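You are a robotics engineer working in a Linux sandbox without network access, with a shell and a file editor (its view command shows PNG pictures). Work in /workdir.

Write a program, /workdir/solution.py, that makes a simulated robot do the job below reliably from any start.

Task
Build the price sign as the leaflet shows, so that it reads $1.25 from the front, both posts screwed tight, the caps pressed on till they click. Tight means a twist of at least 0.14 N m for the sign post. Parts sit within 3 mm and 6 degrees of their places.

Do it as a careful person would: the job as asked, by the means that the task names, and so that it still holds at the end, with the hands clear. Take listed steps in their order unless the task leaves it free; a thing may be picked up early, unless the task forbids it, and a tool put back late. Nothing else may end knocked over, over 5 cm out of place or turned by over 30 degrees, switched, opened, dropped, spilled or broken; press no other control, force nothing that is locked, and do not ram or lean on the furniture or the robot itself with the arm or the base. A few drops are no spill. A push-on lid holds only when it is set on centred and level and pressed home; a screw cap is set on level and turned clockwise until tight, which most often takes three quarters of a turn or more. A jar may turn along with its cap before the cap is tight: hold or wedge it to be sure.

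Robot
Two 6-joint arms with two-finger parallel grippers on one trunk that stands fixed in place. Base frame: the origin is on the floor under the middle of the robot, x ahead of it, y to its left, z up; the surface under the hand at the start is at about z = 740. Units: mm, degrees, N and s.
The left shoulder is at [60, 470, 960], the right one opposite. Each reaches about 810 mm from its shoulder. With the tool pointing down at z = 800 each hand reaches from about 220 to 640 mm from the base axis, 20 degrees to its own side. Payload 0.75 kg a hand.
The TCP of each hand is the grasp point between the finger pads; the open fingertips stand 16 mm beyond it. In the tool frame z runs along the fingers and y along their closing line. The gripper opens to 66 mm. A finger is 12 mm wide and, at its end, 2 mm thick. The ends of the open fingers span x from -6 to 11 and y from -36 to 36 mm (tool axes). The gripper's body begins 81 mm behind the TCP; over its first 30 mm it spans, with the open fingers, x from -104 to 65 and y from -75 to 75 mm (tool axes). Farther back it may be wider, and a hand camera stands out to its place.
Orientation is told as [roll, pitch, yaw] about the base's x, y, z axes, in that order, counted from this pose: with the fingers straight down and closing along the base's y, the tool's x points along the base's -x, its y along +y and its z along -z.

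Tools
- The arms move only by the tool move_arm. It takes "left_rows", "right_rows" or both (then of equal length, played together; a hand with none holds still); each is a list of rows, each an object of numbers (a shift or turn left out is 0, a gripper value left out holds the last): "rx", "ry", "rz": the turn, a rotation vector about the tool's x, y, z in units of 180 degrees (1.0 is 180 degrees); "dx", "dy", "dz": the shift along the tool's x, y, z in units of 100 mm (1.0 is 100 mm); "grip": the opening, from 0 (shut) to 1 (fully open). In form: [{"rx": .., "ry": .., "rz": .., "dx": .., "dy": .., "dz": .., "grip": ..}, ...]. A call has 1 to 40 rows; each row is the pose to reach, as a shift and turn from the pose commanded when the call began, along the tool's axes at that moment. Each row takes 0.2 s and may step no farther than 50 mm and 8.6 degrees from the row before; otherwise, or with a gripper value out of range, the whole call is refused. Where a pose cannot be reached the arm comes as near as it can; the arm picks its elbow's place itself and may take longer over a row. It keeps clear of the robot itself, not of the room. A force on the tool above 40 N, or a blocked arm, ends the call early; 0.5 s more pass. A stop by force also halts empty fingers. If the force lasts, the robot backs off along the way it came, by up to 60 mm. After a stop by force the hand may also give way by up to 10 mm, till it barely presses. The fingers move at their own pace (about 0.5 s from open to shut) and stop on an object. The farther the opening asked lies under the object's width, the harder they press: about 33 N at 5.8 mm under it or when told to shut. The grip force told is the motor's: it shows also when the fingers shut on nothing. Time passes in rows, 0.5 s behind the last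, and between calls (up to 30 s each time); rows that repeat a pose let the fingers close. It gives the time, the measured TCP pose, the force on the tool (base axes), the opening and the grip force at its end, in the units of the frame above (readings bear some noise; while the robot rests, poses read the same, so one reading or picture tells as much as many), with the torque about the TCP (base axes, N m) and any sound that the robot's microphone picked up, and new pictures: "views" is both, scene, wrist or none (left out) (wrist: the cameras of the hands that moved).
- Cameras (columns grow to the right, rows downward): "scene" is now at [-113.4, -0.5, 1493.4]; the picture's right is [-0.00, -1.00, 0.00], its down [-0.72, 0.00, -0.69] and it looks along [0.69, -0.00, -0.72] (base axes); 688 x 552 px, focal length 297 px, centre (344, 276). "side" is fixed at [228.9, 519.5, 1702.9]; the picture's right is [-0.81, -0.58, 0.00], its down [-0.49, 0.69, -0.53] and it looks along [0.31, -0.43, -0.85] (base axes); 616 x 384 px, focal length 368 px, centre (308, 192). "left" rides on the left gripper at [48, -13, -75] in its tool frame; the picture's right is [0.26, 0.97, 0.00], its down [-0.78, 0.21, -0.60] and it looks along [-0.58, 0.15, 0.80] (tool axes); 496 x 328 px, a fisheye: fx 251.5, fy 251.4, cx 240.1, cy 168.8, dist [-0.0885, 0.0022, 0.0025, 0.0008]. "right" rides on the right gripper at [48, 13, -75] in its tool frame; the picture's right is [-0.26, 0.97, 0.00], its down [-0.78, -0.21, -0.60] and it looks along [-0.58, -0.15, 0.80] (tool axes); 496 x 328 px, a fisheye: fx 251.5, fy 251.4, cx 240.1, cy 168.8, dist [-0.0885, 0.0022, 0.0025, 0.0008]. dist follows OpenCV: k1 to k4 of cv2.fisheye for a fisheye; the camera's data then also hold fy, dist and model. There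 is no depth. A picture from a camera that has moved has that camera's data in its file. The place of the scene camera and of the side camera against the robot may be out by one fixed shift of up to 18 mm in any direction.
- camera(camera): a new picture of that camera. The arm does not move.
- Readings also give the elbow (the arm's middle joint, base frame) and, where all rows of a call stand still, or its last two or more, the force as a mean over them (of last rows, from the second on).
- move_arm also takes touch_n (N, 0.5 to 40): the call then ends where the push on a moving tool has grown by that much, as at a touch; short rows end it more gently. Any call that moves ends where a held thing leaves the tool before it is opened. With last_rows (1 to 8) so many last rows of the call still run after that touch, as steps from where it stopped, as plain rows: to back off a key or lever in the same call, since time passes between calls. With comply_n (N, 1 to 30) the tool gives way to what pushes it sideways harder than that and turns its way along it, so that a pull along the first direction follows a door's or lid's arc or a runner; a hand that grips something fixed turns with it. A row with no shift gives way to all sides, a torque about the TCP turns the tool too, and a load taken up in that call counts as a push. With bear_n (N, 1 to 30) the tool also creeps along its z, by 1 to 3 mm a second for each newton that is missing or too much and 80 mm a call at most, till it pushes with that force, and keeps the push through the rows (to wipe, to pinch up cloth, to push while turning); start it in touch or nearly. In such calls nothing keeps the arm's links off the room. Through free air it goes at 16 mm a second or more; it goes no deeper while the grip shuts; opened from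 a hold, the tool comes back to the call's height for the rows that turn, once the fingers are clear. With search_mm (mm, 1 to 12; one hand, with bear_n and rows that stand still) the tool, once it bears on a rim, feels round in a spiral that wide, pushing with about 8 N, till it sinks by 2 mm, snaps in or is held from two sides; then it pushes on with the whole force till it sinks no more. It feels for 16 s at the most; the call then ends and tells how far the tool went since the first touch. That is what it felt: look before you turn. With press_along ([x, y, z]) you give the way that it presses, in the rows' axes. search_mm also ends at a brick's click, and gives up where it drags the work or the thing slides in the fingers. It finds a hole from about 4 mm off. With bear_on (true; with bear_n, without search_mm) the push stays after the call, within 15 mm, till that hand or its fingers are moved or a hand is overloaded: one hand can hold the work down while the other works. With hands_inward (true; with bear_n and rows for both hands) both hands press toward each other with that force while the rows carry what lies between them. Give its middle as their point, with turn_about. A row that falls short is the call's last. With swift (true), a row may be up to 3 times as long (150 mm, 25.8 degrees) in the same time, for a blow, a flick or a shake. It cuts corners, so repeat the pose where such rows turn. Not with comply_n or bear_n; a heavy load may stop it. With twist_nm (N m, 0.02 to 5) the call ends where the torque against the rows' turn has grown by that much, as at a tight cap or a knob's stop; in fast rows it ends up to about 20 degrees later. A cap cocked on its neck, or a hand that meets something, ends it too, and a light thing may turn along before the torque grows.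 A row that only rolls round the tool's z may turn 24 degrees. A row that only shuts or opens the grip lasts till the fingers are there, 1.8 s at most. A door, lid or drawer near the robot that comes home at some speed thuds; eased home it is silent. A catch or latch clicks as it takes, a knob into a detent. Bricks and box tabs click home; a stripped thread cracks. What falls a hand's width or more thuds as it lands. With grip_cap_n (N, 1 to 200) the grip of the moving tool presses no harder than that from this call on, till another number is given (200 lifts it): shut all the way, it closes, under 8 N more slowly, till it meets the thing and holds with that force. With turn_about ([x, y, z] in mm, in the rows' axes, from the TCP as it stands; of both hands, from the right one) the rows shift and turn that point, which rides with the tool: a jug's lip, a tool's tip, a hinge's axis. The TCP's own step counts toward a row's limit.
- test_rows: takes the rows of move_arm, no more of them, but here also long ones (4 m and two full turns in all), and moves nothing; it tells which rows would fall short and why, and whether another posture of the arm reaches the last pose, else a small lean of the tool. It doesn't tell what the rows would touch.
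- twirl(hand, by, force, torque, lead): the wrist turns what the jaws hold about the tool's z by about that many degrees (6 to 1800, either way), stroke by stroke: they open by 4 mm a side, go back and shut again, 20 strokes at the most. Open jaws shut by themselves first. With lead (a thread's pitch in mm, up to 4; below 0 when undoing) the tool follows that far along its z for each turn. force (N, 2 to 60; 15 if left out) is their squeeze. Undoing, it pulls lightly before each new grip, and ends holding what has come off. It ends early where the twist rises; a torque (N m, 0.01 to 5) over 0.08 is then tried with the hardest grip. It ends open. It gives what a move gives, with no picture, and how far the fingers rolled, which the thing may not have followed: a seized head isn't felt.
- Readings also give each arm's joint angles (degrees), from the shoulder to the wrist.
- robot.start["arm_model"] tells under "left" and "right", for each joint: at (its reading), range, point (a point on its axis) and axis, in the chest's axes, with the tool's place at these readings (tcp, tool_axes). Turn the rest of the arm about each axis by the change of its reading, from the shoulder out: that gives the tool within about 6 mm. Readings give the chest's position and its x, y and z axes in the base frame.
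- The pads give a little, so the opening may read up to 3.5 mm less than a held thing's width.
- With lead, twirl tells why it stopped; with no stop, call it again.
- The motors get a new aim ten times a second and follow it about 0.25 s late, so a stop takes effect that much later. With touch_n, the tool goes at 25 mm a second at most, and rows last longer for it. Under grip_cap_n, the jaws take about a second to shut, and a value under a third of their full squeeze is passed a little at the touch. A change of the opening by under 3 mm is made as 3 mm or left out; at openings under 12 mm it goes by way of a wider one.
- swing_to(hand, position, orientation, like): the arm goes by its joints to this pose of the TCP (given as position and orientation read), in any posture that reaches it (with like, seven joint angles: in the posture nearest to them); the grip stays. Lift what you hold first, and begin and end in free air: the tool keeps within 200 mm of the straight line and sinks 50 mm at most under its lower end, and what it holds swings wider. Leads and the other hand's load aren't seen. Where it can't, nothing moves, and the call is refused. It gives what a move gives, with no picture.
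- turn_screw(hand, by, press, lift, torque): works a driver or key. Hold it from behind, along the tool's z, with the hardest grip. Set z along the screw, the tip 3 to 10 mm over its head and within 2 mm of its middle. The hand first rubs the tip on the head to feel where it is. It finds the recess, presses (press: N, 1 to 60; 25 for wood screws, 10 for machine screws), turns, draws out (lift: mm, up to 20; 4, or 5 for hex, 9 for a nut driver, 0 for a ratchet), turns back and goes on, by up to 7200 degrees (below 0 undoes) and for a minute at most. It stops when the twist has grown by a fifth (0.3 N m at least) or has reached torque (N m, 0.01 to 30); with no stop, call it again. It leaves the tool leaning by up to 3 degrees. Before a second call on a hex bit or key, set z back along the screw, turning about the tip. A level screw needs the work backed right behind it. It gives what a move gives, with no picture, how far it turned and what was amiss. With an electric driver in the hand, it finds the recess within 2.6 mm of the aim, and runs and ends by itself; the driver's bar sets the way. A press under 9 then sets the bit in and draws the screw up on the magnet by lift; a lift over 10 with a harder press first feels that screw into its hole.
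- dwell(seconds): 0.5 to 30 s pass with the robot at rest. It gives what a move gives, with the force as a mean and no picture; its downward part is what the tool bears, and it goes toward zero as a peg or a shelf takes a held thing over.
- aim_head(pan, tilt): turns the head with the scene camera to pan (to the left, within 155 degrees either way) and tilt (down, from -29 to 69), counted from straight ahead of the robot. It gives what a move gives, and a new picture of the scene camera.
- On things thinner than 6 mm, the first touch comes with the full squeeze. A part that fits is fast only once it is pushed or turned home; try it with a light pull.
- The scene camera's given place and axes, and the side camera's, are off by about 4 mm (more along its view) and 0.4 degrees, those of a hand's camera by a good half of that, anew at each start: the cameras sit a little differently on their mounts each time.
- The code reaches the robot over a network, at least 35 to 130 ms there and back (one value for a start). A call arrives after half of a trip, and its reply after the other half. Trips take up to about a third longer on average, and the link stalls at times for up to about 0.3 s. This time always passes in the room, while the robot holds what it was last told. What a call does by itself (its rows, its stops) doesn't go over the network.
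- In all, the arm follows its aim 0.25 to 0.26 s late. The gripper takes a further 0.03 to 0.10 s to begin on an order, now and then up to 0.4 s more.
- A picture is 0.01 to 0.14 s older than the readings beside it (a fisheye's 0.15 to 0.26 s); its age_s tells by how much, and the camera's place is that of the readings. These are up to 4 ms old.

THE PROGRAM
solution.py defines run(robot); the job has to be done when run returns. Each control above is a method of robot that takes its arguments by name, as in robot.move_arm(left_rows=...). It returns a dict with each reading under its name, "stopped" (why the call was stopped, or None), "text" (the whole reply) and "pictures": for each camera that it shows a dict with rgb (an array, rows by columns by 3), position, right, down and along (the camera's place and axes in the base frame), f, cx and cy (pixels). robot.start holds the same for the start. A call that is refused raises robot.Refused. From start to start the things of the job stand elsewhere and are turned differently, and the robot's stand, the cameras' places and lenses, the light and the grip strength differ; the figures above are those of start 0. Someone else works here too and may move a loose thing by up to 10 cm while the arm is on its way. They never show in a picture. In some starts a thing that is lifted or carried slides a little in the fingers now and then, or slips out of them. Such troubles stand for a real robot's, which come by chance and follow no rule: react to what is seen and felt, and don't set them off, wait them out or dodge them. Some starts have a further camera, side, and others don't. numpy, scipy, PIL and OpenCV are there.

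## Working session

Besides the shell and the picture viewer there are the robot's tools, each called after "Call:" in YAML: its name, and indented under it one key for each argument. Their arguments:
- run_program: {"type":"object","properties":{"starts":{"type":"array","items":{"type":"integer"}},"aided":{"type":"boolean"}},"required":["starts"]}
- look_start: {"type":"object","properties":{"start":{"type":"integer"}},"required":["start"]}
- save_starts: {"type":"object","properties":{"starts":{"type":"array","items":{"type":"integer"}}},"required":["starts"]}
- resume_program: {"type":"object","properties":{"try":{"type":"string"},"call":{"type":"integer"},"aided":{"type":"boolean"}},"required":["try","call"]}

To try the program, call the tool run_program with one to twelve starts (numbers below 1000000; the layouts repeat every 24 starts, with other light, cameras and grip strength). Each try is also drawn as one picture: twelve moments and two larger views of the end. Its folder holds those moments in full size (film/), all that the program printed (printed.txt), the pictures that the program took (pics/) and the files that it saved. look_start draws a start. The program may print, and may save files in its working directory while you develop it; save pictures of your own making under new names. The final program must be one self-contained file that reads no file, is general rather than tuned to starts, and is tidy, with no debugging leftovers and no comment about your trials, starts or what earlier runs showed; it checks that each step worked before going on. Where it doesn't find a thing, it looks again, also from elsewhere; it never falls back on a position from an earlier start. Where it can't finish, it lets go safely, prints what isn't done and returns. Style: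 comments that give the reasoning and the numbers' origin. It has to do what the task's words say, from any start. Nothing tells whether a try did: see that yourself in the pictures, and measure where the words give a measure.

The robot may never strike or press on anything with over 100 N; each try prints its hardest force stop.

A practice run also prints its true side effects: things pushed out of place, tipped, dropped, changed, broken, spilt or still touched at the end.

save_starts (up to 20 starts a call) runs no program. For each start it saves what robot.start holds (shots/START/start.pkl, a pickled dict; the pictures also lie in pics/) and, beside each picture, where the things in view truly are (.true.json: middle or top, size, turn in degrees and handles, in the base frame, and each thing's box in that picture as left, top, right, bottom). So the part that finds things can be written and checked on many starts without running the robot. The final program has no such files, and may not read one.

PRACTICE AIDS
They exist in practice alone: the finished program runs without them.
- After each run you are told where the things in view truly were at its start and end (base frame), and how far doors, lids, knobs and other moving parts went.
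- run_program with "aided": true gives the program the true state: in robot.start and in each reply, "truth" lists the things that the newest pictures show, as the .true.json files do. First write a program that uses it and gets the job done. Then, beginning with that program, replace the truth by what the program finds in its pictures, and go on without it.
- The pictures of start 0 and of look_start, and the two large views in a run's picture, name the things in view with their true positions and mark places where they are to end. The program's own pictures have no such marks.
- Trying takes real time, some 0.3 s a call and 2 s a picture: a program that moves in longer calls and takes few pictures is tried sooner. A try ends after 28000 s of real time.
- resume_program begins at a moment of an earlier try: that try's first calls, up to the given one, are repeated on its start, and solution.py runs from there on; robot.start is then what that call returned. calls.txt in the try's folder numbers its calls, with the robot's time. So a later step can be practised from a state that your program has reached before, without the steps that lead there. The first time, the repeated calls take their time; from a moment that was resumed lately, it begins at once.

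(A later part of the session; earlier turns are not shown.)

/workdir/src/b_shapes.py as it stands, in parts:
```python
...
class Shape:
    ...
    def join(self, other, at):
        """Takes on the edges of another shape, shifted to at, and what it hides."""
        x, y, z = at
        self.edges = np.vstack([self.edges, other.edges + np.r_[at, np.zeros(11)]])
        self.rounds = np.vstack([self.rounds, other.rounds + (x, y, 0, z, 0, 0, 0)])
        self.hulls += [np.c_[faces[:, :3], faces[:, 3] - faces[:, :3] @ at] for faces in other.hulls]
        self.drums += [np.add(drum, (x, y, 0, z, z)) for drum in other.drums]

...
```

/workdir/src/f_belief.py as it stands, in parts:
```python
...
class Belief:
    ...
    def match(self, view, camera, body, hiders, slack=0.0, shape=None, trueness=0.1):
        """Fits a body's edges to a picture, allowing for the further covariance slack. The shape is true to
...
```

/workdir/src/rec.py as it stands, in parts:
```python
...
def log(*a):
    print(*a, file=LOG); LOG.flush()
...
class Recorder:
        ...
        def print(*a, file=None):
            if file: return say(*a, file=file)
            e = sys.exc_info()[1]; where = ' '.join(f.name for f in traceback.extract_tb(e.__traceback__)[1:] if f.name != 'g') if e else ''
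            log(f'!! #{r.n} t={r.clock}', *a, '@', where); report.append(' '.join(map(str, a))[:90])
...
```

```bash
cd /workdir && cat src/k_site.py src/e_parts.py; cat lg.py; cat st.py
```

```text
# ---------------------------------------------------------------------------
# Bringing the base to where both arms can work on it. It is too wide for the fingers,
# so it is slid over the table by its studs.
# ---------------------------------------------------------------------------

# The left arm must stand upright over both studs, and the right one must face the slots.
SITE = (355.0, 118.0, -28.0)
STUDS = np.array([(-STUD_X, STUD_Y), (STUD_X, STUD_Y)])
BASE_HALF = np.array([132.0, 47.5])
FRICTION_RADIUS = 131.0  # the base rubs on its corners; this decides how it swings behind a stud
SLIDING_FORCE = 9.0
REGRIP_COST, CLEARING_COST = 200.0, 700.0  # in mm of sliding


def on_base(states, points):
    """Where points of the base lie for each of its states (x, y, yaw)."""
    c, s = np.cos(np.radians(states[:, 2:3])), np.sin(np.radians(states[:, 2:3]))
    x, y = np.asarray(points, float).T
    return np.stack([states[:, 0:1] + c * x - s * y, states[:, 1:2] + s * x + c * y], -1)


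def from_base(states, points):
    """For each state of the base, how far each point lies from it."""
    c, s = np.cos(np.radians(states[:, 2:3])), np.sin(np.radians(states[:, 2:3]))
    x, y = points[:, 0] - states[:, 0:1], points[:, 1] - states[:, 1:2]
    return np.hypot(np.maximum(np.abs(c * x + s * y) - BASE_HALF[0], 0),
                    np.maximum(np.abs(c * y - s * x) - BASE_HALF[1], 0))


BASE_CORNERS = BASE_HALF * [(1, 1), (1, -1), (-1, -1), (-1, 1)]


def site_reserve(states):
    """By how many mm a state of the base is within what the later steps need."""
    left = 578 - length(on_base(states, STUDS) - SHOULDER["left"][:2]).max(1)
    wrists = on_base(states, [(x, STUD_Y - 141) for x in SLOT_X[::4]])  # the right one's, pitched by 45 degrees
    right = 548 - length(wrists - SHOULDER["right"][:2]).max(1)  # the screwing draws the base up to 18 mm away
    deck = on_base(states, BASE_CORNERS)[..., 0].min(1) - 200
    return np.min([left, right, deck, 2 * (20 - np.abs(wrap(states[:, 2] - SITE[2])))], 0)


def slides():
    """Short pulls at either stud: the stud, the pull's length, and, in the base's frame,
    the base's step (x, y, yaw) and the force that it takes (x, y)."""
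    found = []
    for stud, reach, angle in itertools.product((0, 1), (24.0, 9.0), np.radians(COMPASS)):
        across = np.array([-STUDS[stud, 1], STUDS[stud, 0]])
        pull = reach * np.array([np.cos(angle), np.sin(angle)])
        # Dry friction: the base turns by the pull's moment over the friction radius squared.
        force = np.linalg.solve(np.eye(2) + np.outer(across, across) / FRICTION_RADIUS ** 2, pull)
        yaw = np.degrees(across @ force / FRICTION_RADIUS ** 2)
        found.append((stud, reach, *(STUDS[stud] + pull - rot_z(yaw)[:2, :2] @ STUDS[stud]), yaw,
                      *(SLIDING_FORCE * force / np.hypot(length(force), across @ force / FRICTION_RADIUS))))
    return np.array(found)


SLIDES = slides()


def plan_slide(start, fixed, loose, barred):
    """A* over the base's states. loose lists (points, berth, is tall) of things that can be cleared away;
    no stud can be taken near the points in barred. Gives the states, the slides between them,
    and the indices of the things in the way."""
    steps, first = SLIDES, np.array([start])
    berths = [min(berth, from_base(first, points).min() - 2) for points, berth, _ in loose]
    wall = min(12, from_base(first, fixed).min() - 2)
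    deck = min(205, on_base(first, BASE_CORNERS)[..., 0].min() - 2)
    site = on_base(np.array([SITE]), STUDS)
    nodes = np.zeros((1000000, 9))  # x, y, yaw, stud, things hit (bits), cost, parent, is a goal, last slide
    nodes[0], count = (*start, -1, 0, 0, -1, 0, 0), 1
    cheapest = np.full((100, 100, 72, 2), np.inf)  # for cells of 10 mm and 5 degrees
    waiting, guesses = np.array([0]), np.zeros(1)
    while len(waiting) and count < len(nodes) - 300 * len(steps):
        order = np.argsort(guesses)
        now = min(300, np.sum(guesses <= guesses[order[0]] + 25))
        batch, waiting, guesses = waiting[order[:now]], waiting[order[now:]], guesses[order[now:]]
        if nodes[batch, 7].any():
            way = [nodes[batch[nodes[batch, 7] > 0][0]]]
            while way[0][6] >= 0:
                way.insert(0, nodes[int(way[0][6])])
            way = np.array(way)
            return way[:, :3], steps[way[1:, 8].astype(int)], [i for i in range(len(loose)) if int(way[-1, 4]) >> i & 1]
        old, step = np.repeat(nodes[batch], len(steps), 0), np.tile(steps, (len(batch), 1))
        new = np.c_[on_base(nodes[batch], steps[:, 2:4]).reshape(-1, 2), old[:, 2] + step[:, 4], step[:, 0], old[:, 4:6],
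                    np.repeat(batch, len(steps)), 0 * old[:, 0], np.tile(np.arange(len(steps)), len(batch))]
        held = np.where(step[:, :1] == 0, *on_base(new, STUDS).swapaxes(0, 1))
        reach = np.min([length(held - SHOULDER[hand][:2]) for hand in HANDS], 0)
        # The fingers have to be set anew for another stud, and also where the force takes another line.
        change = 1 - np.abs(np.sum(unit(step[:, 5:]) * unit(steps[old[:, 8].astype(int), 5:]), 1))
        new[:, 5] += (step[:, 1] * (1 + np.maximum(reach - 570, 0) / 60) + 2
                      + REGRIP_COST * np.where(old[:, 3] == step[:, 0], 0.6 * np.sqrt(np.abs(change)), 1))
        cells = np.ravel_multi_index(np.round(new[:, :4] / (10, 10, 5, 1)).astype(int).T, cheapest.shape, "wrap")
        corners = on_base(new, BASE_CORNERS)[..., 0]
        keep = ((new[:, 5] < cheapest.flat[cells] - 10) & (reach < 700) & (held[:, 0] > 245) & (corners.min(1) > deck)
                & (corners.max(1) < 740))
        for point in barred:
            keep &= (old[:, 3] == step[:, 0]) | (length(held - point) > 60)
        keep[keep] = from_base(new[keep], fixed).min(1) > wall
        new, held, cells = new[keep], held[keep], cells[keep]
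        studs, goal, hit = on_base(new, STUDS), site_reserve(new) > 8, new[:, 4].astype(int)
        for i, (points, berth, tall) in enumerate(loose):
            near = from_base(new, points).min(1) < np.where(goal, berth + 6, berths[i])
            if tall:  # in the way of the hand as well
                near |= np.where(goal, length(studs - points.mean(0)).min(1), length(held - points.mean(0))) < 80
            new[:, 5] += CLEARING_COST * (near & (hit >> i & 1 == 0))
            hit |= near.astype(int) << i
        new[:, 4], new[:, 7] = hit, goal
        order = np.argsort(new[:, 5])
        order = order[np.unique(cells[order], return_index=True)[1]]
        order = order[new[order, 5] < cheapest.flat[cells[order]] - 10]
        cheapest.flat[cells[order]] = new[order, 5]
        new, fresh = new[order], count + np.arange(len(order))
        nodes[fresh], count = new, count + len(order)
        # A degree of turn takes about 4 mm of pull.
        ahead = np.maximum(1.3 * (length(studs[order] - site).max(1) - 25), 4.5 * (np.abs(wrap(new[:, 2] - SITE[2])) - 15))
        waiting, guesses = np.r_[waiting, fresh], np.r_[guesses, new[:, 5] + np.maximum(ahead, 0)]
    raise Stuck("the base has no way to its working place")


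def thinned(points, cell=14.0):
    return points[np.unique(np.round(points / cell), axis=0, return_index=True)[1]]


class Siting(Handling):
    def place_base(self, base):
        barred, swept = [], footprint(base)
        for _ in range(30):
            loose = [body for body in self.bodies if body.parent is None and body.kind in GRIPS]
            if any(body.lost for body in (base, *loose)):
                raise Stuck("something is no longer where it was")
            things = [(thinned(footprint(body)), 24 if body.kind == "post" else 14, body.kind == "post") for body in loose]
            start = state_of(base.pose)
            if site_reserve(start[None])[0] > 0:
                return
            fixed = thinned(np.vstack([footprint(body) for body in self.all("rack", "stand")]), 25)
            studs = on_base(start[None], STUDS)[0]
            if barred and all(length(stud - barred).min() < 36 for stud in studs):
                # Neither stud can be got at, and only the posts are tall enough to be the reason.
                barred = []
                self.clear_away(min(self.all("post"), key=lambda post: length(studs - post.pose[:2, 3]).min()), swept)
                continue
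            states, steps, hit = plan_slide(start, fixed, things, barred)
            swept = thinned(on_base(states, base.shape.skin[:, :2]).reshape(-1, 2))
            if hit:
                self.clear_away(min((loose[i] for i in hit), key=lambda body: body.kind != "post"), swept)
            elif not self.pull(base, states, steps):
                barred.append(studs[int(steps[0, 0])])
        raise Stuck("the base does not come to its working place")

    def clear_away(self, part, swept):
        self.relocate(part, swept, (380, 400) if part.kind in ROUND else (300, -20))

    def stud_grip(self, base, places, steps):
        """The (number of steps, arm, grip) that gets the base farthest."""
        options = []
        for arm, yaw, pitch in itertools.product(self.arms.values(), range(0, 360, 15), (0, 20, 35, 48)):
            grip = Grip((*STUDS[int(steps[0, 0])], 25.5 + pitch / 40), yaw, pitch, 9 + pitch / 30, 7.6, 24, pitch / 20)
            # Pulled along the pads rather than across them, the stud creeps by up to 13 % of the way.
            along = np.abs(steps[:, 5:] @ rot_z(yaw)[:2, 0]) / SLIDING_FORCE
            creep = np.cumsum(steps[:, 1] * 0.13 * np.maximum(along - 0.35, 0.03) / 0.55)
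            path = [arm.aim(places[0] @ grip.place, 1)]
            for place in places[1:1 + np.sum(creep < 4)]:
                q = arm.aim(place @ grip.place, 1)
                if min(reserve(q), reserve(path[0])) < 4 or np.abs(q - path[-1]).max() > 45:
                    break
                path.append(q)
            if len(path) > 1:
                options.append((len(path) - grip.cost / 3 - creep[len(path) - 2] / 3 - abs(path[0][5]) / 300, path, arm, grip))
        best = (-99.0, 0, None, None)
        for score, path, arm, grip in sorted(options, key=lambda option: -option[0]):
            if score > best[0] and self.ease_of_taking(arm, base, base.pose, grip) is not None:
                obstacles = self.obstacles(arm, [base], other_arm=False)
                free = np.argmax([self.room(arm, q, obstacles, 12, 8) < 10 for q in path[1:]] + [True])
                if free and score + 1 + free - len(path) > best[0]:
                    best = (score + 1 + free - len(path), free, arm, grip)
        return best[1:]

    def pull(self, base, states, steps):
        """Slides the base through as many of the states as one grip on a stud allows."""
        other = (steps[:, 0] != steps[0, 0]) | (np.abs(states[1:, 2] - states[0, 2]) > 75)
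        steps = steps[:np.argmax(np.r_[other, True])]
        places = [standing(*state) for state in states[:len(steps) + 1]]
        count, arm, grip = self.stud_grip(base, places, steps)
        if arm is None:
            return False
        self.make_room(arm, [joints(arm.hand, place @ grip.place) for place in places[:count + 1]])
        self.close_in(arm, base, grip)
        self.clasp(arm, grip, "stud")
        seat, now = inverse(base.pose) @ arm.pose, base.pose @ inverse(places[0])
        effort, stopped = 1.0, None
        for i in list(range(count)) + [count - 1]:
            goal = now @ places[i + 1] @ seat
            q, force = arm.aim(goal), places[i][:3, :2] @ steps[i, 5:]
            stopped = q is None or self.follow(arm, [q], 70, push=effort * force, free=False)
            if stopped:
                break
            # The force is only known roughly: go by how far the hand is left behind.
            strain = give(arm.hand, q, force) / np.sqrt(SOFTNESS)
            effort = np.clip(effort + 0.7 * ((q - arm.q) / np.sqrt(SOFTNESS)) @ strain / (strain @ strain), 0.3, 1.8)
        self.relax(arm)
        self.grip(arm, grip.opening)
        self.lay(base, standing(*state_of(arm.pose @ inverse(seat))), 8.0, 6.0)
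        self.back_off(arm, 70)
        self.grip(arm, FULL_OPENING)
        self.confirm(base, arm)
        return True


# ---------------------------------------------------------------------------
# The kit, measured from close pictures. A part's origin is the middle of its underside;
# x runs to the right of someone who reads the sign, y to its back, z up.
# ---------------------------------------------------------------------------

BASE_TOP = 15.0
STUD_X, STUD_Y, STUD_TOP = 112.0, 7.5, 30.0
FOOT_SLOT_Y = -32.5
POST_FOOT, POST_SHOULDER, POST_TOP = 40.0, 114.0, 146.0
RAIL_HEIGHT = {"tile rail": 20.0, "grooved rail": 22.0}
TILE_HEIGHT, TILE_THICK = 72.0, 6.0
SLOT_X = (-74.0, -33.0, 0.0, 33.0, 74.0)
PRICE = "$1.25"
ROUND = ("post", "cap")
# What stands in the two holders: the tiles in their rack, of which one slot is narrow, and the cards in their stand.
CONTENTS = {"rack": [("point tile" if x == 78 else "tile", (x, 0, 4)) for x in (-78, -26, 26, 78)]
            + [("tile", (x, 65, 36)) for x in (-52, 0, 52)],
            "stand": [("header card", (0, 22, 4.5)), ("foot card", (0, -22, 4.5))]}


def base_shape():
    """Only the edges of its top: the glossy sides mirror the table and merge with their shadow."""
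    corners = np.array([(1, 1, 1), (-1, 1, 1), (-1, -1, 1), (1, -1, 1)]) * (131.7, 47.2, BASE_TOP - 0.4)  # less the rounding
    shape = Shape().solid(np.vstack([corners, corners * (1, 1, 0)]))
    for a, b in zip(corners, np.roll(corners, -1, 0)):
        out = 0.01 * unit(np.cross(b - a, UP))
        shape.line(a, b, out + UP, out - UP, BLUE)
    shape.slot(0, FOOT_SLOT_Y, BASE_TOP, 42.5, 6.3, BLUE)
    for x in (-STUD_X, STUD_X):
        shape.drum(x, STUD_Y, 3.6, BASE_TOP, STUD_TOP - 1, CHROME)
    return shape


def rail_shape(height, bore, slots):
    shape = Shape().box((-98, -10.95, 0), (98, 10.95, height - 0.3), DARK)
    for side in (-1, 1):
        shape.drum(side * STUD_X, 0, 12, 0, height, DARK).rim(side * STUD_X, 0, height, bore, 1, DARK, True)
        shape.block((side * 90, side * 108), (-8, 8), (0, height + 0.3))
    for x, long, wide in slots:
        shape.slot(x, 0, height, long, wide, DARK)
    return shape


def tile_shape(wide):
    return Shape().box((-wide / 2, -TILE_THICK / 2, 0), (wide / 2, TILE_THICK / 2, TILE_HEIGHT), YELLOW)


def cap_shape():
    dome = [(2.6 + 7.3 * np.cos(a), 14.7 + 7.3 * np.sin(a)) for a in np.radians(np.arange(0, 90, 1.5))]
    shape = Shape()
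    shape.lathe(0, 0, [(9.9, z) for z in range(1, 15)] + dome, RED)
    shape.rim(0, 0, 0, 9.85, -1, RED, step=1.0)
    return shape.pillar(0, 0, 9.9, 0, 14.7).pillar(0, 0, 7, 14.7, 20.4).pillar(0, 0, 2.6, 20.4, 22)


def card_shape(top, tabs, tab_wide, tab_high, stuff):
    """top is the outline from the lower right corner round to the lower left one."""
    outline = list(top)
    shape = Shape().solid([(x, y, z) for x, z in top for y in (-2, 2)])
    for x in tabs:
        left, right = x - tab_wide / 2, x + tab_wide / 2
        outline += [(left, tab_high), (left, 0), (right, 0), (right, tab_high)]
        shape.block((left, right), (-2, 2), (0, tab_high))
    return shape.plate(outline, 4, stuff)


def mirrored(half):
    return list(half) + [(-x, z) for x, z in half[::-1] if x]


SHAPES = {
    "base": base_shape(),
    "post": Shape().drum(0, 0, 13, 0, POST_FOOT, CHROME).drum(0, 0, 6.5, POST_FOOT, POST_SHOULDER, CHROME)
    .drum(0, 0, 3.95, POST_SHOULDER, POST_TOP, CHROME),
    "tile rail": rail_shape(RAIL_HEIGHT["tile rail"], 7.2, [(x, 37 if x else 21, 8.2) for x in SLOT_X]),
    "grooved rail": rail_shape(RAIL_HEIGHT["grooved rail"], 4.65, [(x, 31, 6.0) for x in (-49, 49)]),
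    "tile": tile_shape(36),
    "point tile": tile_shape(20),
    "cap": cap_shape(),
    "header card": card_shape(mirrored([(95, 11)] + [(x, 81 - 14 * (x / 95) ** 2) for x in (95, 76, 57, 38, 19, 0)]),
                              (-50, 50), 31.5, 11, RED),
    "foot card": card_shape(mirrored([(42.2, 11), (45, 13.8), (45, 42.2), (42.2, 45)]), (0,), 41, 11, WHITE),
    "rack": Shape().box((-110, -17.7, 0), (110, 17.7, 17.2), SLATE).box((-110, 47.3, 0), (110, 82.7, 49), SLATE),
    "stand": Shape().box((-85.4, -37, 0), (85.4, 37, 14.7), SLATE),
}


# lg.py run start from [to] [-l looks] [-m moves] [-xREGEX drop] [-kREGEX keep]
import sys,re,glob
a=[x for x in sys.argv[1:] if x[0]!='-']; o=[x for x in sys.argv[1:] if x[0]=='-']
on=False
for l in open(f'runs/{int(a[0]):03d}_start{a[1]}/log.txt'):
    l=l.rstrip()
    if l.startswith('=='):
        if on and (len(a)<4 or a[3] in l): break
        on=on or a[2] in l
    if not on: continue
    l=re.sub(r'stops so far: \d+(, the hardest at \d+ N)?( / )?','',l); l=re.sub(r'np\.float64|array|\'','',l); l=re.sub(r' +',' ',l).replace('; the commanded pose is now the measured one','').replace('( ','(').replace('[ ','[').replace(' ,',',')
    if re.match(r' #\d+ .* (\{\}|\{hand: \w+\}) .*\|\s*$',l) and '-m' not in o: continue
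    if 'look #' in l and '-l' not in o: continue
    if re.match(r' [<>](relax|anchor)',l) and '-r' not in o: continue
    if any(x[1]=='x' and re.search(x[2:],l) for x in o): continue
    if any(x[1]=='k' for x in o) and not any(x[1]=='k' and re.search(x[2:],l) for x in o): continue
    print(l[:230])
# st.py run: tries per entry, troubles, step times
import sys,re,glob,collections
import numpy as np
T=collections.defaultdict(list); dur=collections.defaultdict(list)
for d in sorted(glob.glob(f'runs/{int(sys.argv[1]):03d}_*')):
    s=d.split('start')[1]; cur=None; last=None
    for l in open(d+'/log.txt'):
        m=re.match(r' >enter #\d+ t=\S+ \w+ (.*) (\S+) \S+$',l)
        if m: cur=[s,0]; T[m[1]+' '+m[2][:4]].append(cur)
        if l.startswith('     check_hold'): cur[1]+=1
        m=re.match(r'== (.*) #\d+ t=(\S+)',l)
        if m:
            if last: dur[last[0]].append(float(m[2])-last[1])
            last=(m[1],float(m[2]))
for k,v in T.items(): print(k,len(v),'retries:',' '.join(f'{s}:{n//2}' for s,n in v if n!=2))
print('; '.join(f'{k[-14:]} {np.median(v):.0f}/{max(v):.0f}' for k,v in dur.items()))
```

```bash
cd /workdir && cat src/rec.py mk.py; grep -H '^!!' runs/021_*/log.txt | cut -c1-150
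```

```text
# ---- development only ----
import pickle, zlib, time, traceback, os, base64, sys, io
np.set_printoptions(precision=2, suppress=True, linewidth=220)
LOG = open('log.txt', 'w')
def log(*a):
    print(*a, file=LOG); LOG.flush()
class TimeUp(Exception): pass
class Recorder:
    def __init__(s, robot, n=0, limit=1e9):
        s._r = robot; s.start = robot.start; s.Refused = robot.Refused; s.n = n; s.clock = 0; s.truth = {}; s.limit = limit
        s.file = open('log.pk', 'wb'); s.keep('start', {}, robot.start)
    def keep(s, name, kw, r):
        r = dict(r)
        if r.get('pictures'): r['pictures'] = {k: dict(p, rgb=cv2.imencode('.png', np.asarray(p['rgb']), [cv2.IMWRITE_PNG_COMPRESSION, 1])[1]) for k, p in r['pictures'].items()}
        pickle.dump((name, kw, r, s.n), s.file); s.file.flush()
    def note(s, tag, data): pickle.dump(('note', tag, data, s.n), s.file)
    def __getattr__(s, name):
        f = getattr(s._r, name)
        def g(**kw):
            if s.clock > s.limit: raise TimeUp()
            s.n += 1
            try: r = f(**kw)
            except s.Refused as e: log(f'  #{s.n} REFUSED {name}', str(e)[:300]); s.n -= REFUSED_NOT_COUNTED; raise
            s.keep(name, kw, r); s.clock = r.get('clock', s.clock)
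            if name == 'camera':
                for t in r.get('truth') or []: s.truth[t['name'], round(t['centre'][0] / 8), round(t['centre'][1] / 8)] = (s.n, t)
            opts = {k: v for k, v in kw.items() if not k.endswith('_rows') and k not in ('like', 'position', 'orientation', 'seconds', 'camera')}
            known = ('clock', 'left_', 'right_', 'chest', 'head pan', 'truth', 'left joints allow', 'right joints allow', 'taken', 'stops so far')
            extra = ' / '.join(l for l in r['text'].split('\n') if not l.startswith(known))[:500]
            if r.get('stopped') or extra or (opts and name not in ('swing_to', 'aim_head')):
                h = kw.get('hand', 'left' if 'left_rows' in kw else 'right')
                log(f'  #{s.n} t={s.clock} {name} {h} {opts} -> p{r.get(h + "_position")} F{r.get(h + "_contact_force")} T{r.get(h + "_torque")} w{r.get(h + "_grip_width")} |', extra)
            return r
        return g
REFUSED_NOT_COUNTED = 0
def dev_draw(view, outlines, scale=2, gamma=0.7):
    im = (255 * (view.rgb[..., ::-1] / 255) ** gamma).astype(np.uint8)
    im = cv2.resize(im, None, fx=scale, fy=scale, interpolation=cv2.INTER_CUBIC)
    for o, good in outlines:
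        if not len(o.pixels): continue
        ok = (o.weights * (np.abs(o.offsets) < 1.0)).max(1) > 0.15
        for p, g in zip(o.pixels, ok):
            cv2.circle(im, tuple(np.round(((p + .5) * scale - .5) * 16).astype(int)), 11, ((0, 255, 0) if g else (255, 0, 255)) if good else (255, 255, 0), -1, cv2.LINE_AA, 4)
    return im[::-1, ::-1] if view.dist is not None else im
def dev_state(job):
    return dict(arms={h: (a.q.copy(), a.opening, a.pose.copy(), a.camera.pose.copy()) for h, a in job.arms.items()},
                bodies=[(b.kind, b.pose.copy(), b.lost, getattr(b.parent, 'hand', None) or (job.bodies.index(b.parent) if b.parent else None)) for b in job.bodies])
SHORT = {'tile rail': 'Trail', 'grooved rail': 'Grail', 'point tile': 'pt', 'header card': 'head', 'foot card': 'foot'}
def dev_pickle(job):
    ids = {id(v): ('g', k) for k, v in globals().items() if isinstance(v, type) and v.__module__ == Body.__module__}
    ids.update({id(v): ('s', k) for k, v in SHAPES.items()}); ids[id(job.robot)] = ('r', 0); ids[id(job.views)] = ('v', 0)
    class P(pickle.Pickler):
        def persistent_id(self, o): return ids.get(id(o))
    reply = job.reply; job.reply = {k: v for k, v in reply.items() if k != 'pictures'}
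    f = io.BytesIO(); P(f).dump(job); job.reply = reply
    return f.getvalue()
def dev_dump(job, tag):
    os.makedirs('ck', exist_ok=True); r = job.robot
    open(f'ck/{r.n:04d}_{"".join(c if c.isalnum() else "_" for c in tag)}.pkl', 'wb').write(dev_pickle(job))
def dev_load(robot, blob):
    class U(pickle.Unpickler):
        def persistent_load(self, k): return globals()[k[1]] if k[0] == 'g' else SHAPES[k[1]] if k[0] == 's' else robot if k[0] == 'r' else []
    return U(io.BytesIO(blob)).load()
def trace(cls, name, before=None, after=None):
    f = getattr(cls, name)
    def say(mark, self, g, *a, **k):
        try: log(f' {mark}{name} #{self.robot.n} t={self.robot.clock}', g(self, *a, **k))
        except Exception as e: log('trace failed', name, repr(e))
    def g(self, *a, **k):
        if before: say('>', self, before, *a, **k)
        out = f(self, *a, **k)
        if after: say('<', self, after, out, *a, **k)
        return out
    setattr(cls, name, g)
def truth_of(R, part, far=30):
    c = carry(part.pose, (part.shape.low + part.shape.high) / 2); key = part.kind.split()[-1]
    ts = [(n, t) for n, t in R.robot.truth.values() if length(np.array(t['centre']) - c) < far and t['name'].endswith(key)]
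    if not ts: return f'est {c.round(1)}'
    n, t = max(ts, key=lambda x: (x[0], -length(np.array(x[1]['centre']) - c)))
    return f"est {c.round(1)} true@{n} {t['centre']} yaw {t['yaw']} tilt {t['tilt']}"
def f2(v): return '[' + ' '.join('%.2f' % x for x in np.ravel(v)) + ']'
def dev_patch():
    study0, picture0, enter0 = Room.study, Room.picture, Fitting.enter
    def study(self, view, camera):
        t = time.process_time(); r = self.robot; name = getattr(camera.parent, 'hand', 'scene'); n = getattr(view, 'n', r.n)
        if KEEP_BELIEFS: r.note('before', (n, name, zlib.compress(dev_pickle(self), 1)))
        out = study0(self, view, camera)
        log(f'    look #{n} {name[0]}:', ', '.join(f'{SHORT.get(b.kind, b.kind)}{"*" * isinstance(b.parent, Arm)} {m.share:.2f}/{len(m.outline.pixels)} d{length(m.moved[:3]):.1f}' for b, m in out.items()))
        os.makedirs('dbg', exist_ok=True); cv2.imwrite(f'dbg/{n:04d}_{name}.jpg', dev_draw(view, [(m.outline, m.share >= SEEN) for m in out.values()]))
        r.note('look', (n, name, dev_state(self)))
        return out
    def picture(self, arm):
        v = picture0(self, arm); v.n = self.robot.n; return v
    def enter(self, arm, seat, rim, depth, *a, **k):
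        SEAT[:] = [seat]; log(f' >enter #{self.robot.n} t={self.robot.clock}', arm.hand, arm.held.kind, rim, depth)
        try: return enter0(self, arm, seat, rim, depth, *a, **k)
        finally: SEAT.clear()
    Room.study, Room.picture, Fitting.enter = study, picture, enter
    def wrap_it(f, name):
        def g(self, a, *x, **k):
            out = f(self, a, *x, **k)
            if SEAT and a.held: log(f'     {"nudge" if k.get("push") is not None else "slide" if name == "follow" else name} #{self.robot.n}', f2(SEAT[0].miss(a.held)), 'sd', f2(np.sqrt(np.diag(self.belief.doubt(a.held, SEAT[0].parent)))[:3]) if name == 'check_hold' else '', 'F', self.reply[a.hand + '_contact_force'], 'w', a.opening)
            return out
        return g
    for name, cls in (('follow', Rig), ('check_hold', Handling)): setattr(cls, name, wrap_it(getattr(cls, name), name))
    trace(Siting, 'pull', lambda R, b, st, sp: (int(sp[0, 0]), st[0], st[-1], len(st)), lambda R, o, b, st, sp: (o, state_of(b.pose)))
    trace(Finding, 'search', None, lambda R, o, b, v, c: (b.kind, o, truth_of(R, b) if o else ''))
    trace(Finding, 'peer', lambda R, p, *a: p)
    trace(Finding, 'read_tiles', None, lambda R, o, r: {k: (t.place[0, 3].round(), t.place[1, 3].round()) for k, t in o.items()})
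    trace(Handling, 'take', lambda R, a, p, g: (a.hand, p.kind, g.point, g.yaw, g.pitch, truth_of(R, p)), lambda R, o, a, p, g: (a.opening, f2(gap(pose(), p.place @ g.place))))
    trace(Handling, 'set_down', lambda R, a, g, p: (a.hand, a.held.kind, state_of(p)))
    trace(Handling, 'clasp', None, lambda R, o, a, g, w: (w, a.opening, R.reply[a.hand + '_grasp_force']))
    trace(Building, 'roll', None, lambda R, o, a, to, **k: (round(to), a.q[5].round(1), o, a.pose[:3, 3], a.opening))
    trace(Building, 'foot_grip', None, lambda R, o, p: (o[0].hand, o[1].yaw, o[1].pitch, truth_of(R, p), dict((k.kind, round(v)) for k, v in R.turned.items() if k is p)))
    trace(Fitting, 'watch', None, lambda R, o, w, t, p: (R.other(w).pose[:3, 3] - p, R.other(w).pose[:3, 2]))
    trace(Fitting, 'is_home', None, lambda R, o, p, s: (p.kind, o, f2(s.miss(p)), truth_of(R, p)))
    trace(Fitting, 'press', lambda R, a, f: (a.hand, f, a.pose[:3, 3], R.reply[a.hand + '_contact_force']), lambda R, o, a, f: (o, a.pose[:3, 3]))
    trace(Fitting, 'press_on', lambda R, p, x, f: (p.kind, x, f))
    trace(Rig, 'relax', lambda R, a: (a.hand, a.q, 'F', R.reply[a.hand + '_contact_force'], 'T', R.reply[a.hand + '_torque'], 'w', a.opening))
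    trace(Rig, 'anchor', lambda R, a: (a.hand, a.q), lambda R, o, a: a.q)
    trace(Job, 'get_clear', lambda R: [(b.kind, b.pose[:3, 3].round()) for b in R.bodies if b.lost])
SEAT, KEEP_BELIEFS, RESUME = [], True, None
def dev_main(limit=1400, tries=3, skip=(), last=None):
    def run(robot):
        global TRIES, print
        TRIES = tries; dev_patch(); r = Recorder(robot, RESUME[0] if RESUME else 0, limit); report = []; say = print
        def print(*a, file=None):
            if file: return say(*a, file=file)
            e = sys.exc_info()[1]; where = ' '.join(f.name for f in traceback.extract_tb(e.__traceback__)[1:] if f.name != 'g') if e else ''
            log(f'!! #{r.n} t={r.clock}', *a, '@', where); report.append(' '.join(map(str, a))[:90])
        try:
            R = dev_load(r, RESUME[1]) if RESUME else Job(r)
            for i, (name, step) in enumerate(R.steps()):
                if i < getattr(R, 'dev_step', 0) or any(s in name for s in skip): continue
                R.dev_step = i; dev_dump(R, name); log(f'== {name} #{r.n} t={r.clock} cpu={time.process_time():.0f}')
                if not R.attempt(name, step):
                    report.append('FAILED ' + name); log('FAILED', name)
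                    if i < 4 or any(a.held for a in R.arms.values()): break
                if last and last in name: break
            log(f'== finish #{r.n} t={r.clock}'); R.finish()
            for b in R.bodies: log('   end', b.kind, f2(gap(R.base.pose, b.pose)), truth_of(R, b))
        except Exception as e: log(traceback.format_exc()); report.append('EXC ' + repr(e)[:100])
        say(f't={r.clock}', '; '.join(report))
    return run
# mk.py 'dev_main args' [checkpoint.pkl]: development solution.py ;  mk.py final
import sys, base64, zlib
from dev import source
s = source()
if sys.argv[1] != 'final':
    s += open('/workdir/src/rec.py').read()
    if len(sys.argv) > 2:
        s += "RESUME = (%d, zlib.decompress(base64.b64decode(%r)))\n" % (int(sys.argv[2].split('/')[-1][:4]), base64.b64encode(zlib.compress(open(sys.argv[2], 'rb').read())))
    s += open(sys.argv[1]).read() if sys.argv[1].endswith('.py') else 'run = dev_main(%s)\n' % sys.argv[1]
open('/workdir/solution.py', 'w').write(s); compile(s, 'solution.py', 'exec'); print(len(s))
runs/021_start72/log.txt:!! #730 t=1075.4 setting the header upright: the header card is not where it was @ right_header close_in confirm
runs/021_start74/log.txt:!! #406 t=643.1 bringing the grooved rail within reach: the grooved rail is not where it was @ gather_rail relocate take clos
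runs/021_start76/log.txt:!! #60 t=86.2 bringing the base within reach: the base is not where it was @ <lambda> place_base pull confirm
runs/021_start81/log.txt:!! #905 t=1329.6 setting the header upright: the header card is not where it was @ right_header close_in confirm
runs/021_start82/log.txt:!! #730 t=1113.1 setting the header upright: the header card is not where it was @ right_header close_in confirm
runs/021_start82/log.txt:!! #740 t=1124.4 setting the header upright: the header card is not where it was @ right_header close_in confirm
runs/021_start82/log.txt:!! #749 t=1133.9 setting the header upright: the header card is not where it was @ right_header close_in confirm
runs/021_start82/log.txt:!! #761 t=1146.6 setting the header upright: the header card is not where it was @ right_header close_in confirm
runs/021_start82/log.txt:!! #761 t=1146.6 the foot card: no grip on the foot card suits @ slot_foot_card fetch_for fetch
runs/021_start82/log.txt:!! #765 t=1150.1 the foot card: no grip on the foot card suits @ slot_foot_card fetch_for fetch
runs/021_start82/log.txt:!! #768 t=1151.9 the foot card: no grip on the foot card suits @ slot_foot_card fetch_for fetch
runs/021_start82/log.txt:!! #771 t=1153.7 the foot card: no grip on the foot card suits @ slot_foot_card fetch_for fetch
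runs/021_start82/log.txt:!! #777 t=1161.7 a last look at the header: the header card is not where it was @ right_header close_in confirm
runs/021_start82/log.txt:!! #786 t=1171.3 a last look at the header: the header card is not where it was @ right_header close_in confirm
runs/021_start82/log.txt:!! #795 t=1180.8 a last look at the header: the header card is not where it was @ right_header close_in confirm
runs/021_start82/log.txt:!! #804 t=1190.5 a last look at the header: the header card is not where it was @ right_header close_in confirm
runs/021_start83/log.txt:!! #116 t=179.4 bringing the base within reach: the base is not where it was @ <lambda> place_base pull confirm
```

```bash
cd /workdir && python st.py 21; python lg.py 21 81 "tile '5'" | cut -c1-170 | head -70
```

```text
post 13.8 24 retries: 72:1 74:2 75:2 75:1 78:1 80:1 82:1
tile rail 106. 12 retries: 82:2
tile rail 74.0 12 retries: 82:1
tile 14.0 48 retries: 72:1 73:2 73:1 74:1 75:1 76:1 76:2 76:5 77:2 79:1 79:1 79:5 80:1 80:2 81:1 81:1 81:15 83:1 83:2 83:1
point tile 14.0 12 retries: 72:1 74:2 75:1 76:1 79:1 81:2 83:1
grooved rail 32.0 12 retries: 73:1 74:2 80:4 82:2
cap 10.0 24 retries: 72:2 74:4 75:1 76:2 77:2 78:2 79:2 80:4 80:1 81:2 83:2
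header card 11.0 12 retries: 74:2 75:2 76:1 78:2 82:1
foot card 11.0 11 retries: 72:2 75:1 76:1 77:2 78:2 80:1 81:2
ding the parts 40/63; e within reach 119/206; the right post 156/220;  the left post 150/208; the right post 26/31;  the left post 27/28; the tile rail 92/153; l within reach 39/55; the tile '$' 58/80; the tile '1' 58/73; the tile '.' 55/74; the tile '2' 51/59; the tile '5' 48/165; e grooved rail 67/80; the right cap 58/84; the left cap 51/59; he header card 62/74; header upright 16/52; the foot card 57/63;  at the header 5/37
== the tile 5 #574 t=908.9 cpu=168
 >take #574 t=908.9 (right, tile, ([0., 0., 66.]), 90, 32, est [585.5 -168.7 779.8] true@574 [588.0, -162.0, 780.0] yaw -90.0 tilt 0)
 <clasp #583 t=922.6 (tile, 35.0, 32.0)
 <take #586 t=925.5 (35.0, [-1.29 -0.16 -0.40 -0.32 -0.70 0.62])
 <watch #587 t=930.3 (([-82.67, 100.75, 128.24]), ([0.29, -0.49, -0.82]))
 >enter #593 t=937.7 right tile 14.0 7
 check_hold #596 [-0.93 -0.41 22.42 0.50 3.97 -0.08] sd [0.19 0.18 0.18] F [0.6, 0.6, 3.2] w 35.0
 slide #597 [-1.15 -0.85 18.23 0.09 3.98 -0.09] sd F [-7.3, -9.8, 0.2] w 35.0
 slide #598 [-1.49 0.07 11.90 0.38 3.81 0.30] sd F [-6.3, -8.8, 5.1] w 34.8
 check_hold #601 [-1.48 0.09 11.54 0.10 3.74 0.21] sd [0.19 0.31 0.18] F [-8.4, -10.9, 5.1] w 34.8
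 nudge #602 [-1.58 0.44 11.44 0.20 3.82 0.07] sd F [-5.1, -3.2, 8.6] w 34.8
 check_hold #605 [-1.57 0.53 11.43 0.28 3.80 -0.03] sd [0.18 0.31 0.19] F [-5.1, -3.6, 9.6] w 34.8
 nudge #606 [-1.95 1.27 11.16 0.27 3.77 0.68] sd F [-1.5, 2.3, 11.3] w 34.8
 check_hold #609 [-1.49 1.00 11.08 -0.01 3.59 0.75] sd [0.19 0.30 0.18] F [-2.3, 1.8, 10.1] w 34.8
 nudge #610 [-1.72 1.36 10.99 0.31 3.71 -0.31] sd F [0.0, 3.3, 9.3] w 34.8
 check_hold #613 [-1.23 1.25 10.93 0.39 3.49 -0.36] sd [0.19 0.31 0.18] F [-7.7, -10.0, 4.6] w 34.8
 slide #614 [1.12 -0.36 19.56 0.01 4.01 -0.10] sd F [3.9, 6.6, -5.2] w 34.8
 check_hold #617 [1.44 0.17 20.91 0.65 3.99 -0.12] sd [0.19 0.18 0.18] F [5.4, 6.8, -4.0] w 34.8
 slide #618 [-0.36 0.20 18.29 0.02 4.03 -0.23] sd F [-8.2, -12.4, -1.0] w 34.8
 slide #619 [-2.05 1.50 11.77 0.59 3.87 0.65] sd F [1.5, 2.7, 8.5] w 34.8
 check_hold #622 [-1.65 0.88 11.34 -0.03 3.76 0.69] sd [0.19 0.30 0.18] F [1.1, 2.7, 8.4] w 34.8
 nudge #623 [-1.20 1.39 10.61 0.48 3.49 -0.39] sd F [0.5, 4.8, 10.3] w 34.8
 check_hold #626 [-1.00 1.16 10.72 0.45 3.42 -0.31] sd [0.19 0.31 0.18] F [0.4, 3.7, 9.4] w 34.8
 nudge #627 [-1.72 0.90 11.14 0.08 3.85 0.74] sd F [-10.1, -9.8, 7.1] w 34.8
 check_hold #630 [-1.25 0.62 10.93 0.02 3.68 0.90] sd [0.19 0.30 0.17] F [-9.9, -9.9, 7.0] w 34.8
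 nudge #631 [-1.38 0.61 10.98 0.25 3.58 -0.26] sd F [4.8, 10.9, -0.3] w 34.8
 check_hold #634 [-1.27 0.96 11.18 0.59 3.59 -0.51] sd [0.19 0.31 0.18] F [3.9, 9.7, -0.7] w 34.8
 slide #635 [0.53 -0.18 20.25 -0.00 4.00 -0.08] sd F [0.7, 1.4, -4.7] w 34.8
 check_hold #638 [0.94 0.64 22.18 0.51 3.87 -0.24] sd [0.18 0.17 0.18] F [1.7, 3.6, -4.5] w 34.8
 slide #639 [-0.16 0.83 18.33 0.21 3.98 0.21] sd F [-4.7, -6.1, 1.7] w 34.8
 slide #640 [-1.84 2.56 11.65 0.67 3.62 0.58] sd F [-3.0, -4.0, 6.1] w 34.8
 check_hold #643 [-1.56 0.59 11.64 -0.92 3.45 0.56] sd [0.18 0.30 0.18] F [-4.3, -6.3, 4.0] w 34.8
 nudge #644 [-1.50 1.54 10.97 0.58 3.50 -0.00] sd F [2.1, 6.0, 10.2] w 34.8
 check_hold #647 [-1.33 1.14 11.20 0.15 3.42 -0.03] sd [0.19 0.31 0.17] F [1.9, 5.1, 10.0] w 34.8
 nudge #648 [-1.64 0.94 11.30 0.26 3.63 0.90] sd F [-2.4, 1.7, 10.4] w 34.8
 check_hold #651 [-1.46 0.54 11.37 -0.04 3.61 0.91] sd [0.19 0.30 0.17] F [-2.0, 0.1, 9.8] w 34.8
 nudge #652 [-1.42 1.56 11.12 0.57 3.54 -0.46] sd F [-1.9, 0.8, 11.2] w 34.8
 check_hold #655 [-1.13 1.31 11.07 0.43 3.36 -0.34] sd [0.19 0.32 0.18] F [-3.2, -0.6, 8.5] w 34.8
 slide #656 [1.14 -0.96 19.35 -0.04 3.82 -0.05] sd F [0.8, 2.1, -5.6] w 35.0
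 check_hold #659 [1.01 -0.58 21.15 0.31 4.01 0.19] sd [0.18 0.17 0.17] F [0.0, 2.1, -4.5] w 35.0
 slide #660 [-0.98 0.18 17.82 0.20 3.83 0.10] sd F [-7.0, -11.5, 0.5] w 35.0
 slide #661 [-1.43 0.06 11.78 0.08 3.74 0.35] sd F [-7.1, -9.2, 7.9] w 34.8
 check_hold #664 [-1.54 0.05 11.72 -0.17 3.68 0.42] sd [0.19 0.32 0.17] F [-6.7, -9.8, 7.5] w 34.8
 nudge #665 [-1.39 1.01 11.18 0.41 3.50 0.40] sd F [1.9, 6.5, 4.6] w 34.8
 check_hold #668 [-1.29 1.06 11.25 0.60 3.49 0.34] sd [0.18 0.32 0.17] F [0.7, 6.2, 3.8] w 34.8
 nudge #669 [-1.38 0.99 11.27 0.31 3.67 0.36] sd F [-1.4, 0.8, 12.1] w 34.8
 check_hold #672 [-1.40 0.97 11.22 0.16 3.64 0.40] sd [0.18 0.31 0.17] F [-2.2, 0.7, 11.6] w 34.8
 nudge #673 [-1.36 0.84 11.24 0.26 3.56 0.54] sd F [1.7, 4.9, 5.9] w 34.8
 check_hold #676 [-1.35 0.77 11.22 0.19 3.60 0.52] sd [0.18 0.31 0.17] F [0.7, 4.6, 6.5] w 34.8
 slide #677 [-3.17 -0.41 16.41 -0.39 4.03 0.32] sd F [1.0, 2.7, -5.1] w 35.0
 check_hold #680 [-2.86 -0.16 17.47 0.07 3.98 0.29] sd [0.17 0.18 0.17] F [2.0, 2.7, -5.6] w 35.0
 slide #681 [1.10 0.49 22.43 0.04 4.07 0.07] sd F [-4.6, -6.6, -2.1] w 35.0
 check_hold #684 [1.11 0.52 23.20 0.01 4.10 0.16] sd [0.16 0.17 0.16] F [-5.2, -6.9, -2.0] w 35.0
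 slide #685 [-1.50 -0.56 16.88 -0.02 4.02 0.09] sd F [1.0, 0.7, 2.8] w 35.0
 slide #686 [-1.88 0.98 11.64 0.45 3.83 0.37] sd F [-3.6, -4.7, 6.5] w 34.8
 check_hold #689 [-1.79 0.93 11.63 0.28 3.81 0.49] sd [0.18 0.30 0.17] F [-4.1, -5.5, 7.2] w 34.8
 nudge #690 [-1.34 1.19 11.25 0.17 3.58 -0.02] sd F [-11.8, -13.6, 5.7] w 34.8
 check_hold #693 [-1.41 1.14 11.23 0.02 3.57 -0.08] sd [0.18 0.30 0.17] F [-9.0, -9.3, 8.2] w 34.8
 nudge #694 [-1.28 0.92 11.16 0.11 3.50 0.75] sd F [-2.0, 1.2, 11.3] w 34.8
 check_hold #697 [-1.35 0.69 11.08 -0.20 3.51 0.87] sd [0.18 0.30 0.17] F [-0.8, 1.1, 11.7] w 34.8
 nudge #698 [-1.19 2.29 11.08 0.63 3.47 -0.48] sd F [-5.8, -4.2, 8.1] w 34.8
 check_hold #701 [-1.06 1.23 11.07 -0.12 3.29 -0.36] sd [0.18 0.31 0.17] F [-5.7, -4.5, 8.1] w 34.8
 slide #702 [-0.58 -0.10 18.81 -0.15 3.97 -0.19] sd F [3.4, 5.1, -5.4] w 34.8
 check_hold #705 [-0.55 -0.34 19.67 0.15 3.92 -0.31] sd [0.18 0.17 0.16] F [1.4, 2.6, -5.5] w 34.8
 slide #706 [-0.73 -1.14 16.96 0.27 3.99 -0.08] sd F [1.7, 2.2, 2.5] w 34.8
 slide #707 [-2.02 1.39 11.90 0.66 3.89 0.25] sd F [-9.5, -14.1, 5.9] w 34.8
 check_hold #710 [-1.87 1.02 11.85 0.42 3.88 0.37] sd [0.18 0.31 0.17] F [-9.3, -14.1, 5.7] w 34.8
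 nudge #711 [-1.34 1.38 11.47 0.62 3.55 0.43] sd F [-1.4, 2.5, 11.8] w 34.8
 check_hold #714 [-1.37 0.87 11.38 0.14 3.50 0.53] sd [0.18 0.30 0.16] F [-1.8, 2.3, 11.0] w 34.8
 nudge #715 [-0.93 1.49 10.95 0.66 3.33 -0.03] sd F [-0.7, 2.3, 10.6] w 34.8
```

```bash
cd /workdir && cat > t83.py <<'E'
import re,glob,sys
import numpy as np
rows=[]
for d in sorted(glob.glob('runs/02[01]_*')):
    cur=None; prev=None
    for l in open(d+'/log.txt'):
        m=re.match(r' >enter #\d+ t=\S+ \w+ (.*) (\S+) \S+$',l)
        if m: cur=m[1]; prev=None; seq=[]; rows.append((d[5:],cur,seq))
        m=re.match(r'\s+(check_hold|slide|nudge) #(\d+) \[([^\]]*)\].* F \[([^\]]*)\]',l)
        if m and cur: seq.append((m[1],int(m[2]),np.array(m[3].split(),float),np.array(m[4].split(','),float)))
print('stuck states (first check after slide/nudge)')
for d,k,seq in rows:
    if not k.endswith('tile'): continue
    out=[]
    for a,b in zip(seq,seq[1:]):
        if b[0]=='check_hold' and b[2][2]<16:
            out.append('%s%.1f,%.1f,%.1f'%(a[0][0],*b[2][:3]))
    print(d[1:3],d[9:],k[0],' '.join(out[:6]))
E
python t83.py | tail -62
```

```text
20 71 t s-0.5,1.6,13.1 n0.0,-0.1,7.1
20 71 t s-0.9,1.8,12.9 n-0.2,0.1,2.5
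21 72 t s-0.4,-0.8,6.6
21 72 t s0.0,-0.1,5.5
21 72 p s-0.5,-0.0,7.5
21 72 t s-0.2,0.3,6.5
21 72 t s-0.7,-0.5,6.7
21 73 t s-0.8,-0.5,6.2
21 73 t s1.6,-1.3,14.7 s0.1,0.1,6.5
21 73 p s-0.1,-0.2,7.5
21 73 t s-0.9,-0.3,5.2
21 73 t s-0.9,1.1,8.1
21 74 t s-0.1,-0.4,6.5
21 74 t s-0.6,0.2,6.2
21 74 p s-0.0,0.3,7.3
21 74 t s-0.3,-0.1,6.0
21 74 t s-0.7,-0.1,10.5
21 75 t s-0.2,-0.1,6.4
21 75 t s0.1,0.2,8.9
21 75 p s-0.3,0.4,7.6
21 75 t s0.2,0.2,7.2
21 75 t s-0.6,0.3,5.7
21 76 t s0.1,-1.1,6.4
21 76 t s0.2,-0.4,5.5
21 76 p s0.3,-0.4,8.8
21 76 t s-0.6,-0.4,7.2
21 76 t s-1.8,2.5,13.7 n-1.1,0.7,10.9 n-1.7,1.2,11.3 n-1.5,1.1,11.2 s-1.4,1.1,13.1 n-1.0,1.8,11.0
21 77 t s0.2,-0.6,6.3
21 77 t s0.2,-0.6,6.5
21 77 p s0.2,-0.3,7.8
21 77 t s-0.4,-0.1,7.3
21 77 t s-1.7,1.3,11.1 n-1.4,0.7,11.0 n-1.6,0.6,11.1 n-1.0,0.2,8.9
21 78 t s0.4,-0.6,6.7
21 78 t s-0.1,-0.2,7.2
21 78 p s-0.0,-0.4,6.6
21 78 t s-0.3,-0.1,7.0
21 78 t s-0.6,0.1,7.9
21 79 t s-0.0,-0.6,7.3
21 79 t s-0.3,-0.1,6.3
21 79 p s-0.0,0.5,6.5
21 79 t s-0.3,0.1,7.6
21 79 t s-1.0,1.8,13.2 n-1.1,1.4,11.2 n-1.0,1.1,11.0 n-1.1,0.7,11.4 s-2.0,-0.3,14.8 s-0.6,-0.3,15.2
21 80 t s-0.1,0.1,7.7
21 80 t s0.6,-1.8,15.4 n-4.8,1.8,12.9 s0.3,1.3,7.2
21 80 p s0.1,0.0,0.8
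21 80 t s0.3,0.1,7.3
21 80 t s-0.4,0.3,10.2
21 81 t s-0.3,-0.8,5.5
21 81 t s0.2,-0.6,7.0
21 81 p s0.3,-0.2,8.0
21 81 t s-0.3,-0.1,7.9
21 81 t s-1.5,0.1,11.5 n-1.6,0.5,11.4 n-1.5,1.0,11.1 n-1.2,1.2,10.9 s-1.6,0.9,11.3 n-1.0,1.2,10.7
21 82 t s0.1,-0.1,8.0
21 82 t s-0.5,1.1,7.9
21 82 p s0.1,-0.3,5.7
21 82 t s-0.3,-0.3,6.3
21 82 t s-0.2,0.1,7.8
21 83 t s-0.6,-0.3,8.2
21 83 t s0.2,-0.6,6.0
21 83 p s0.3,0.0,6.5
21 83 t s0.9,1.7,13.2 n-0.7,0.4,6.6
21 83 t s-0.7,1.4,9.3
```

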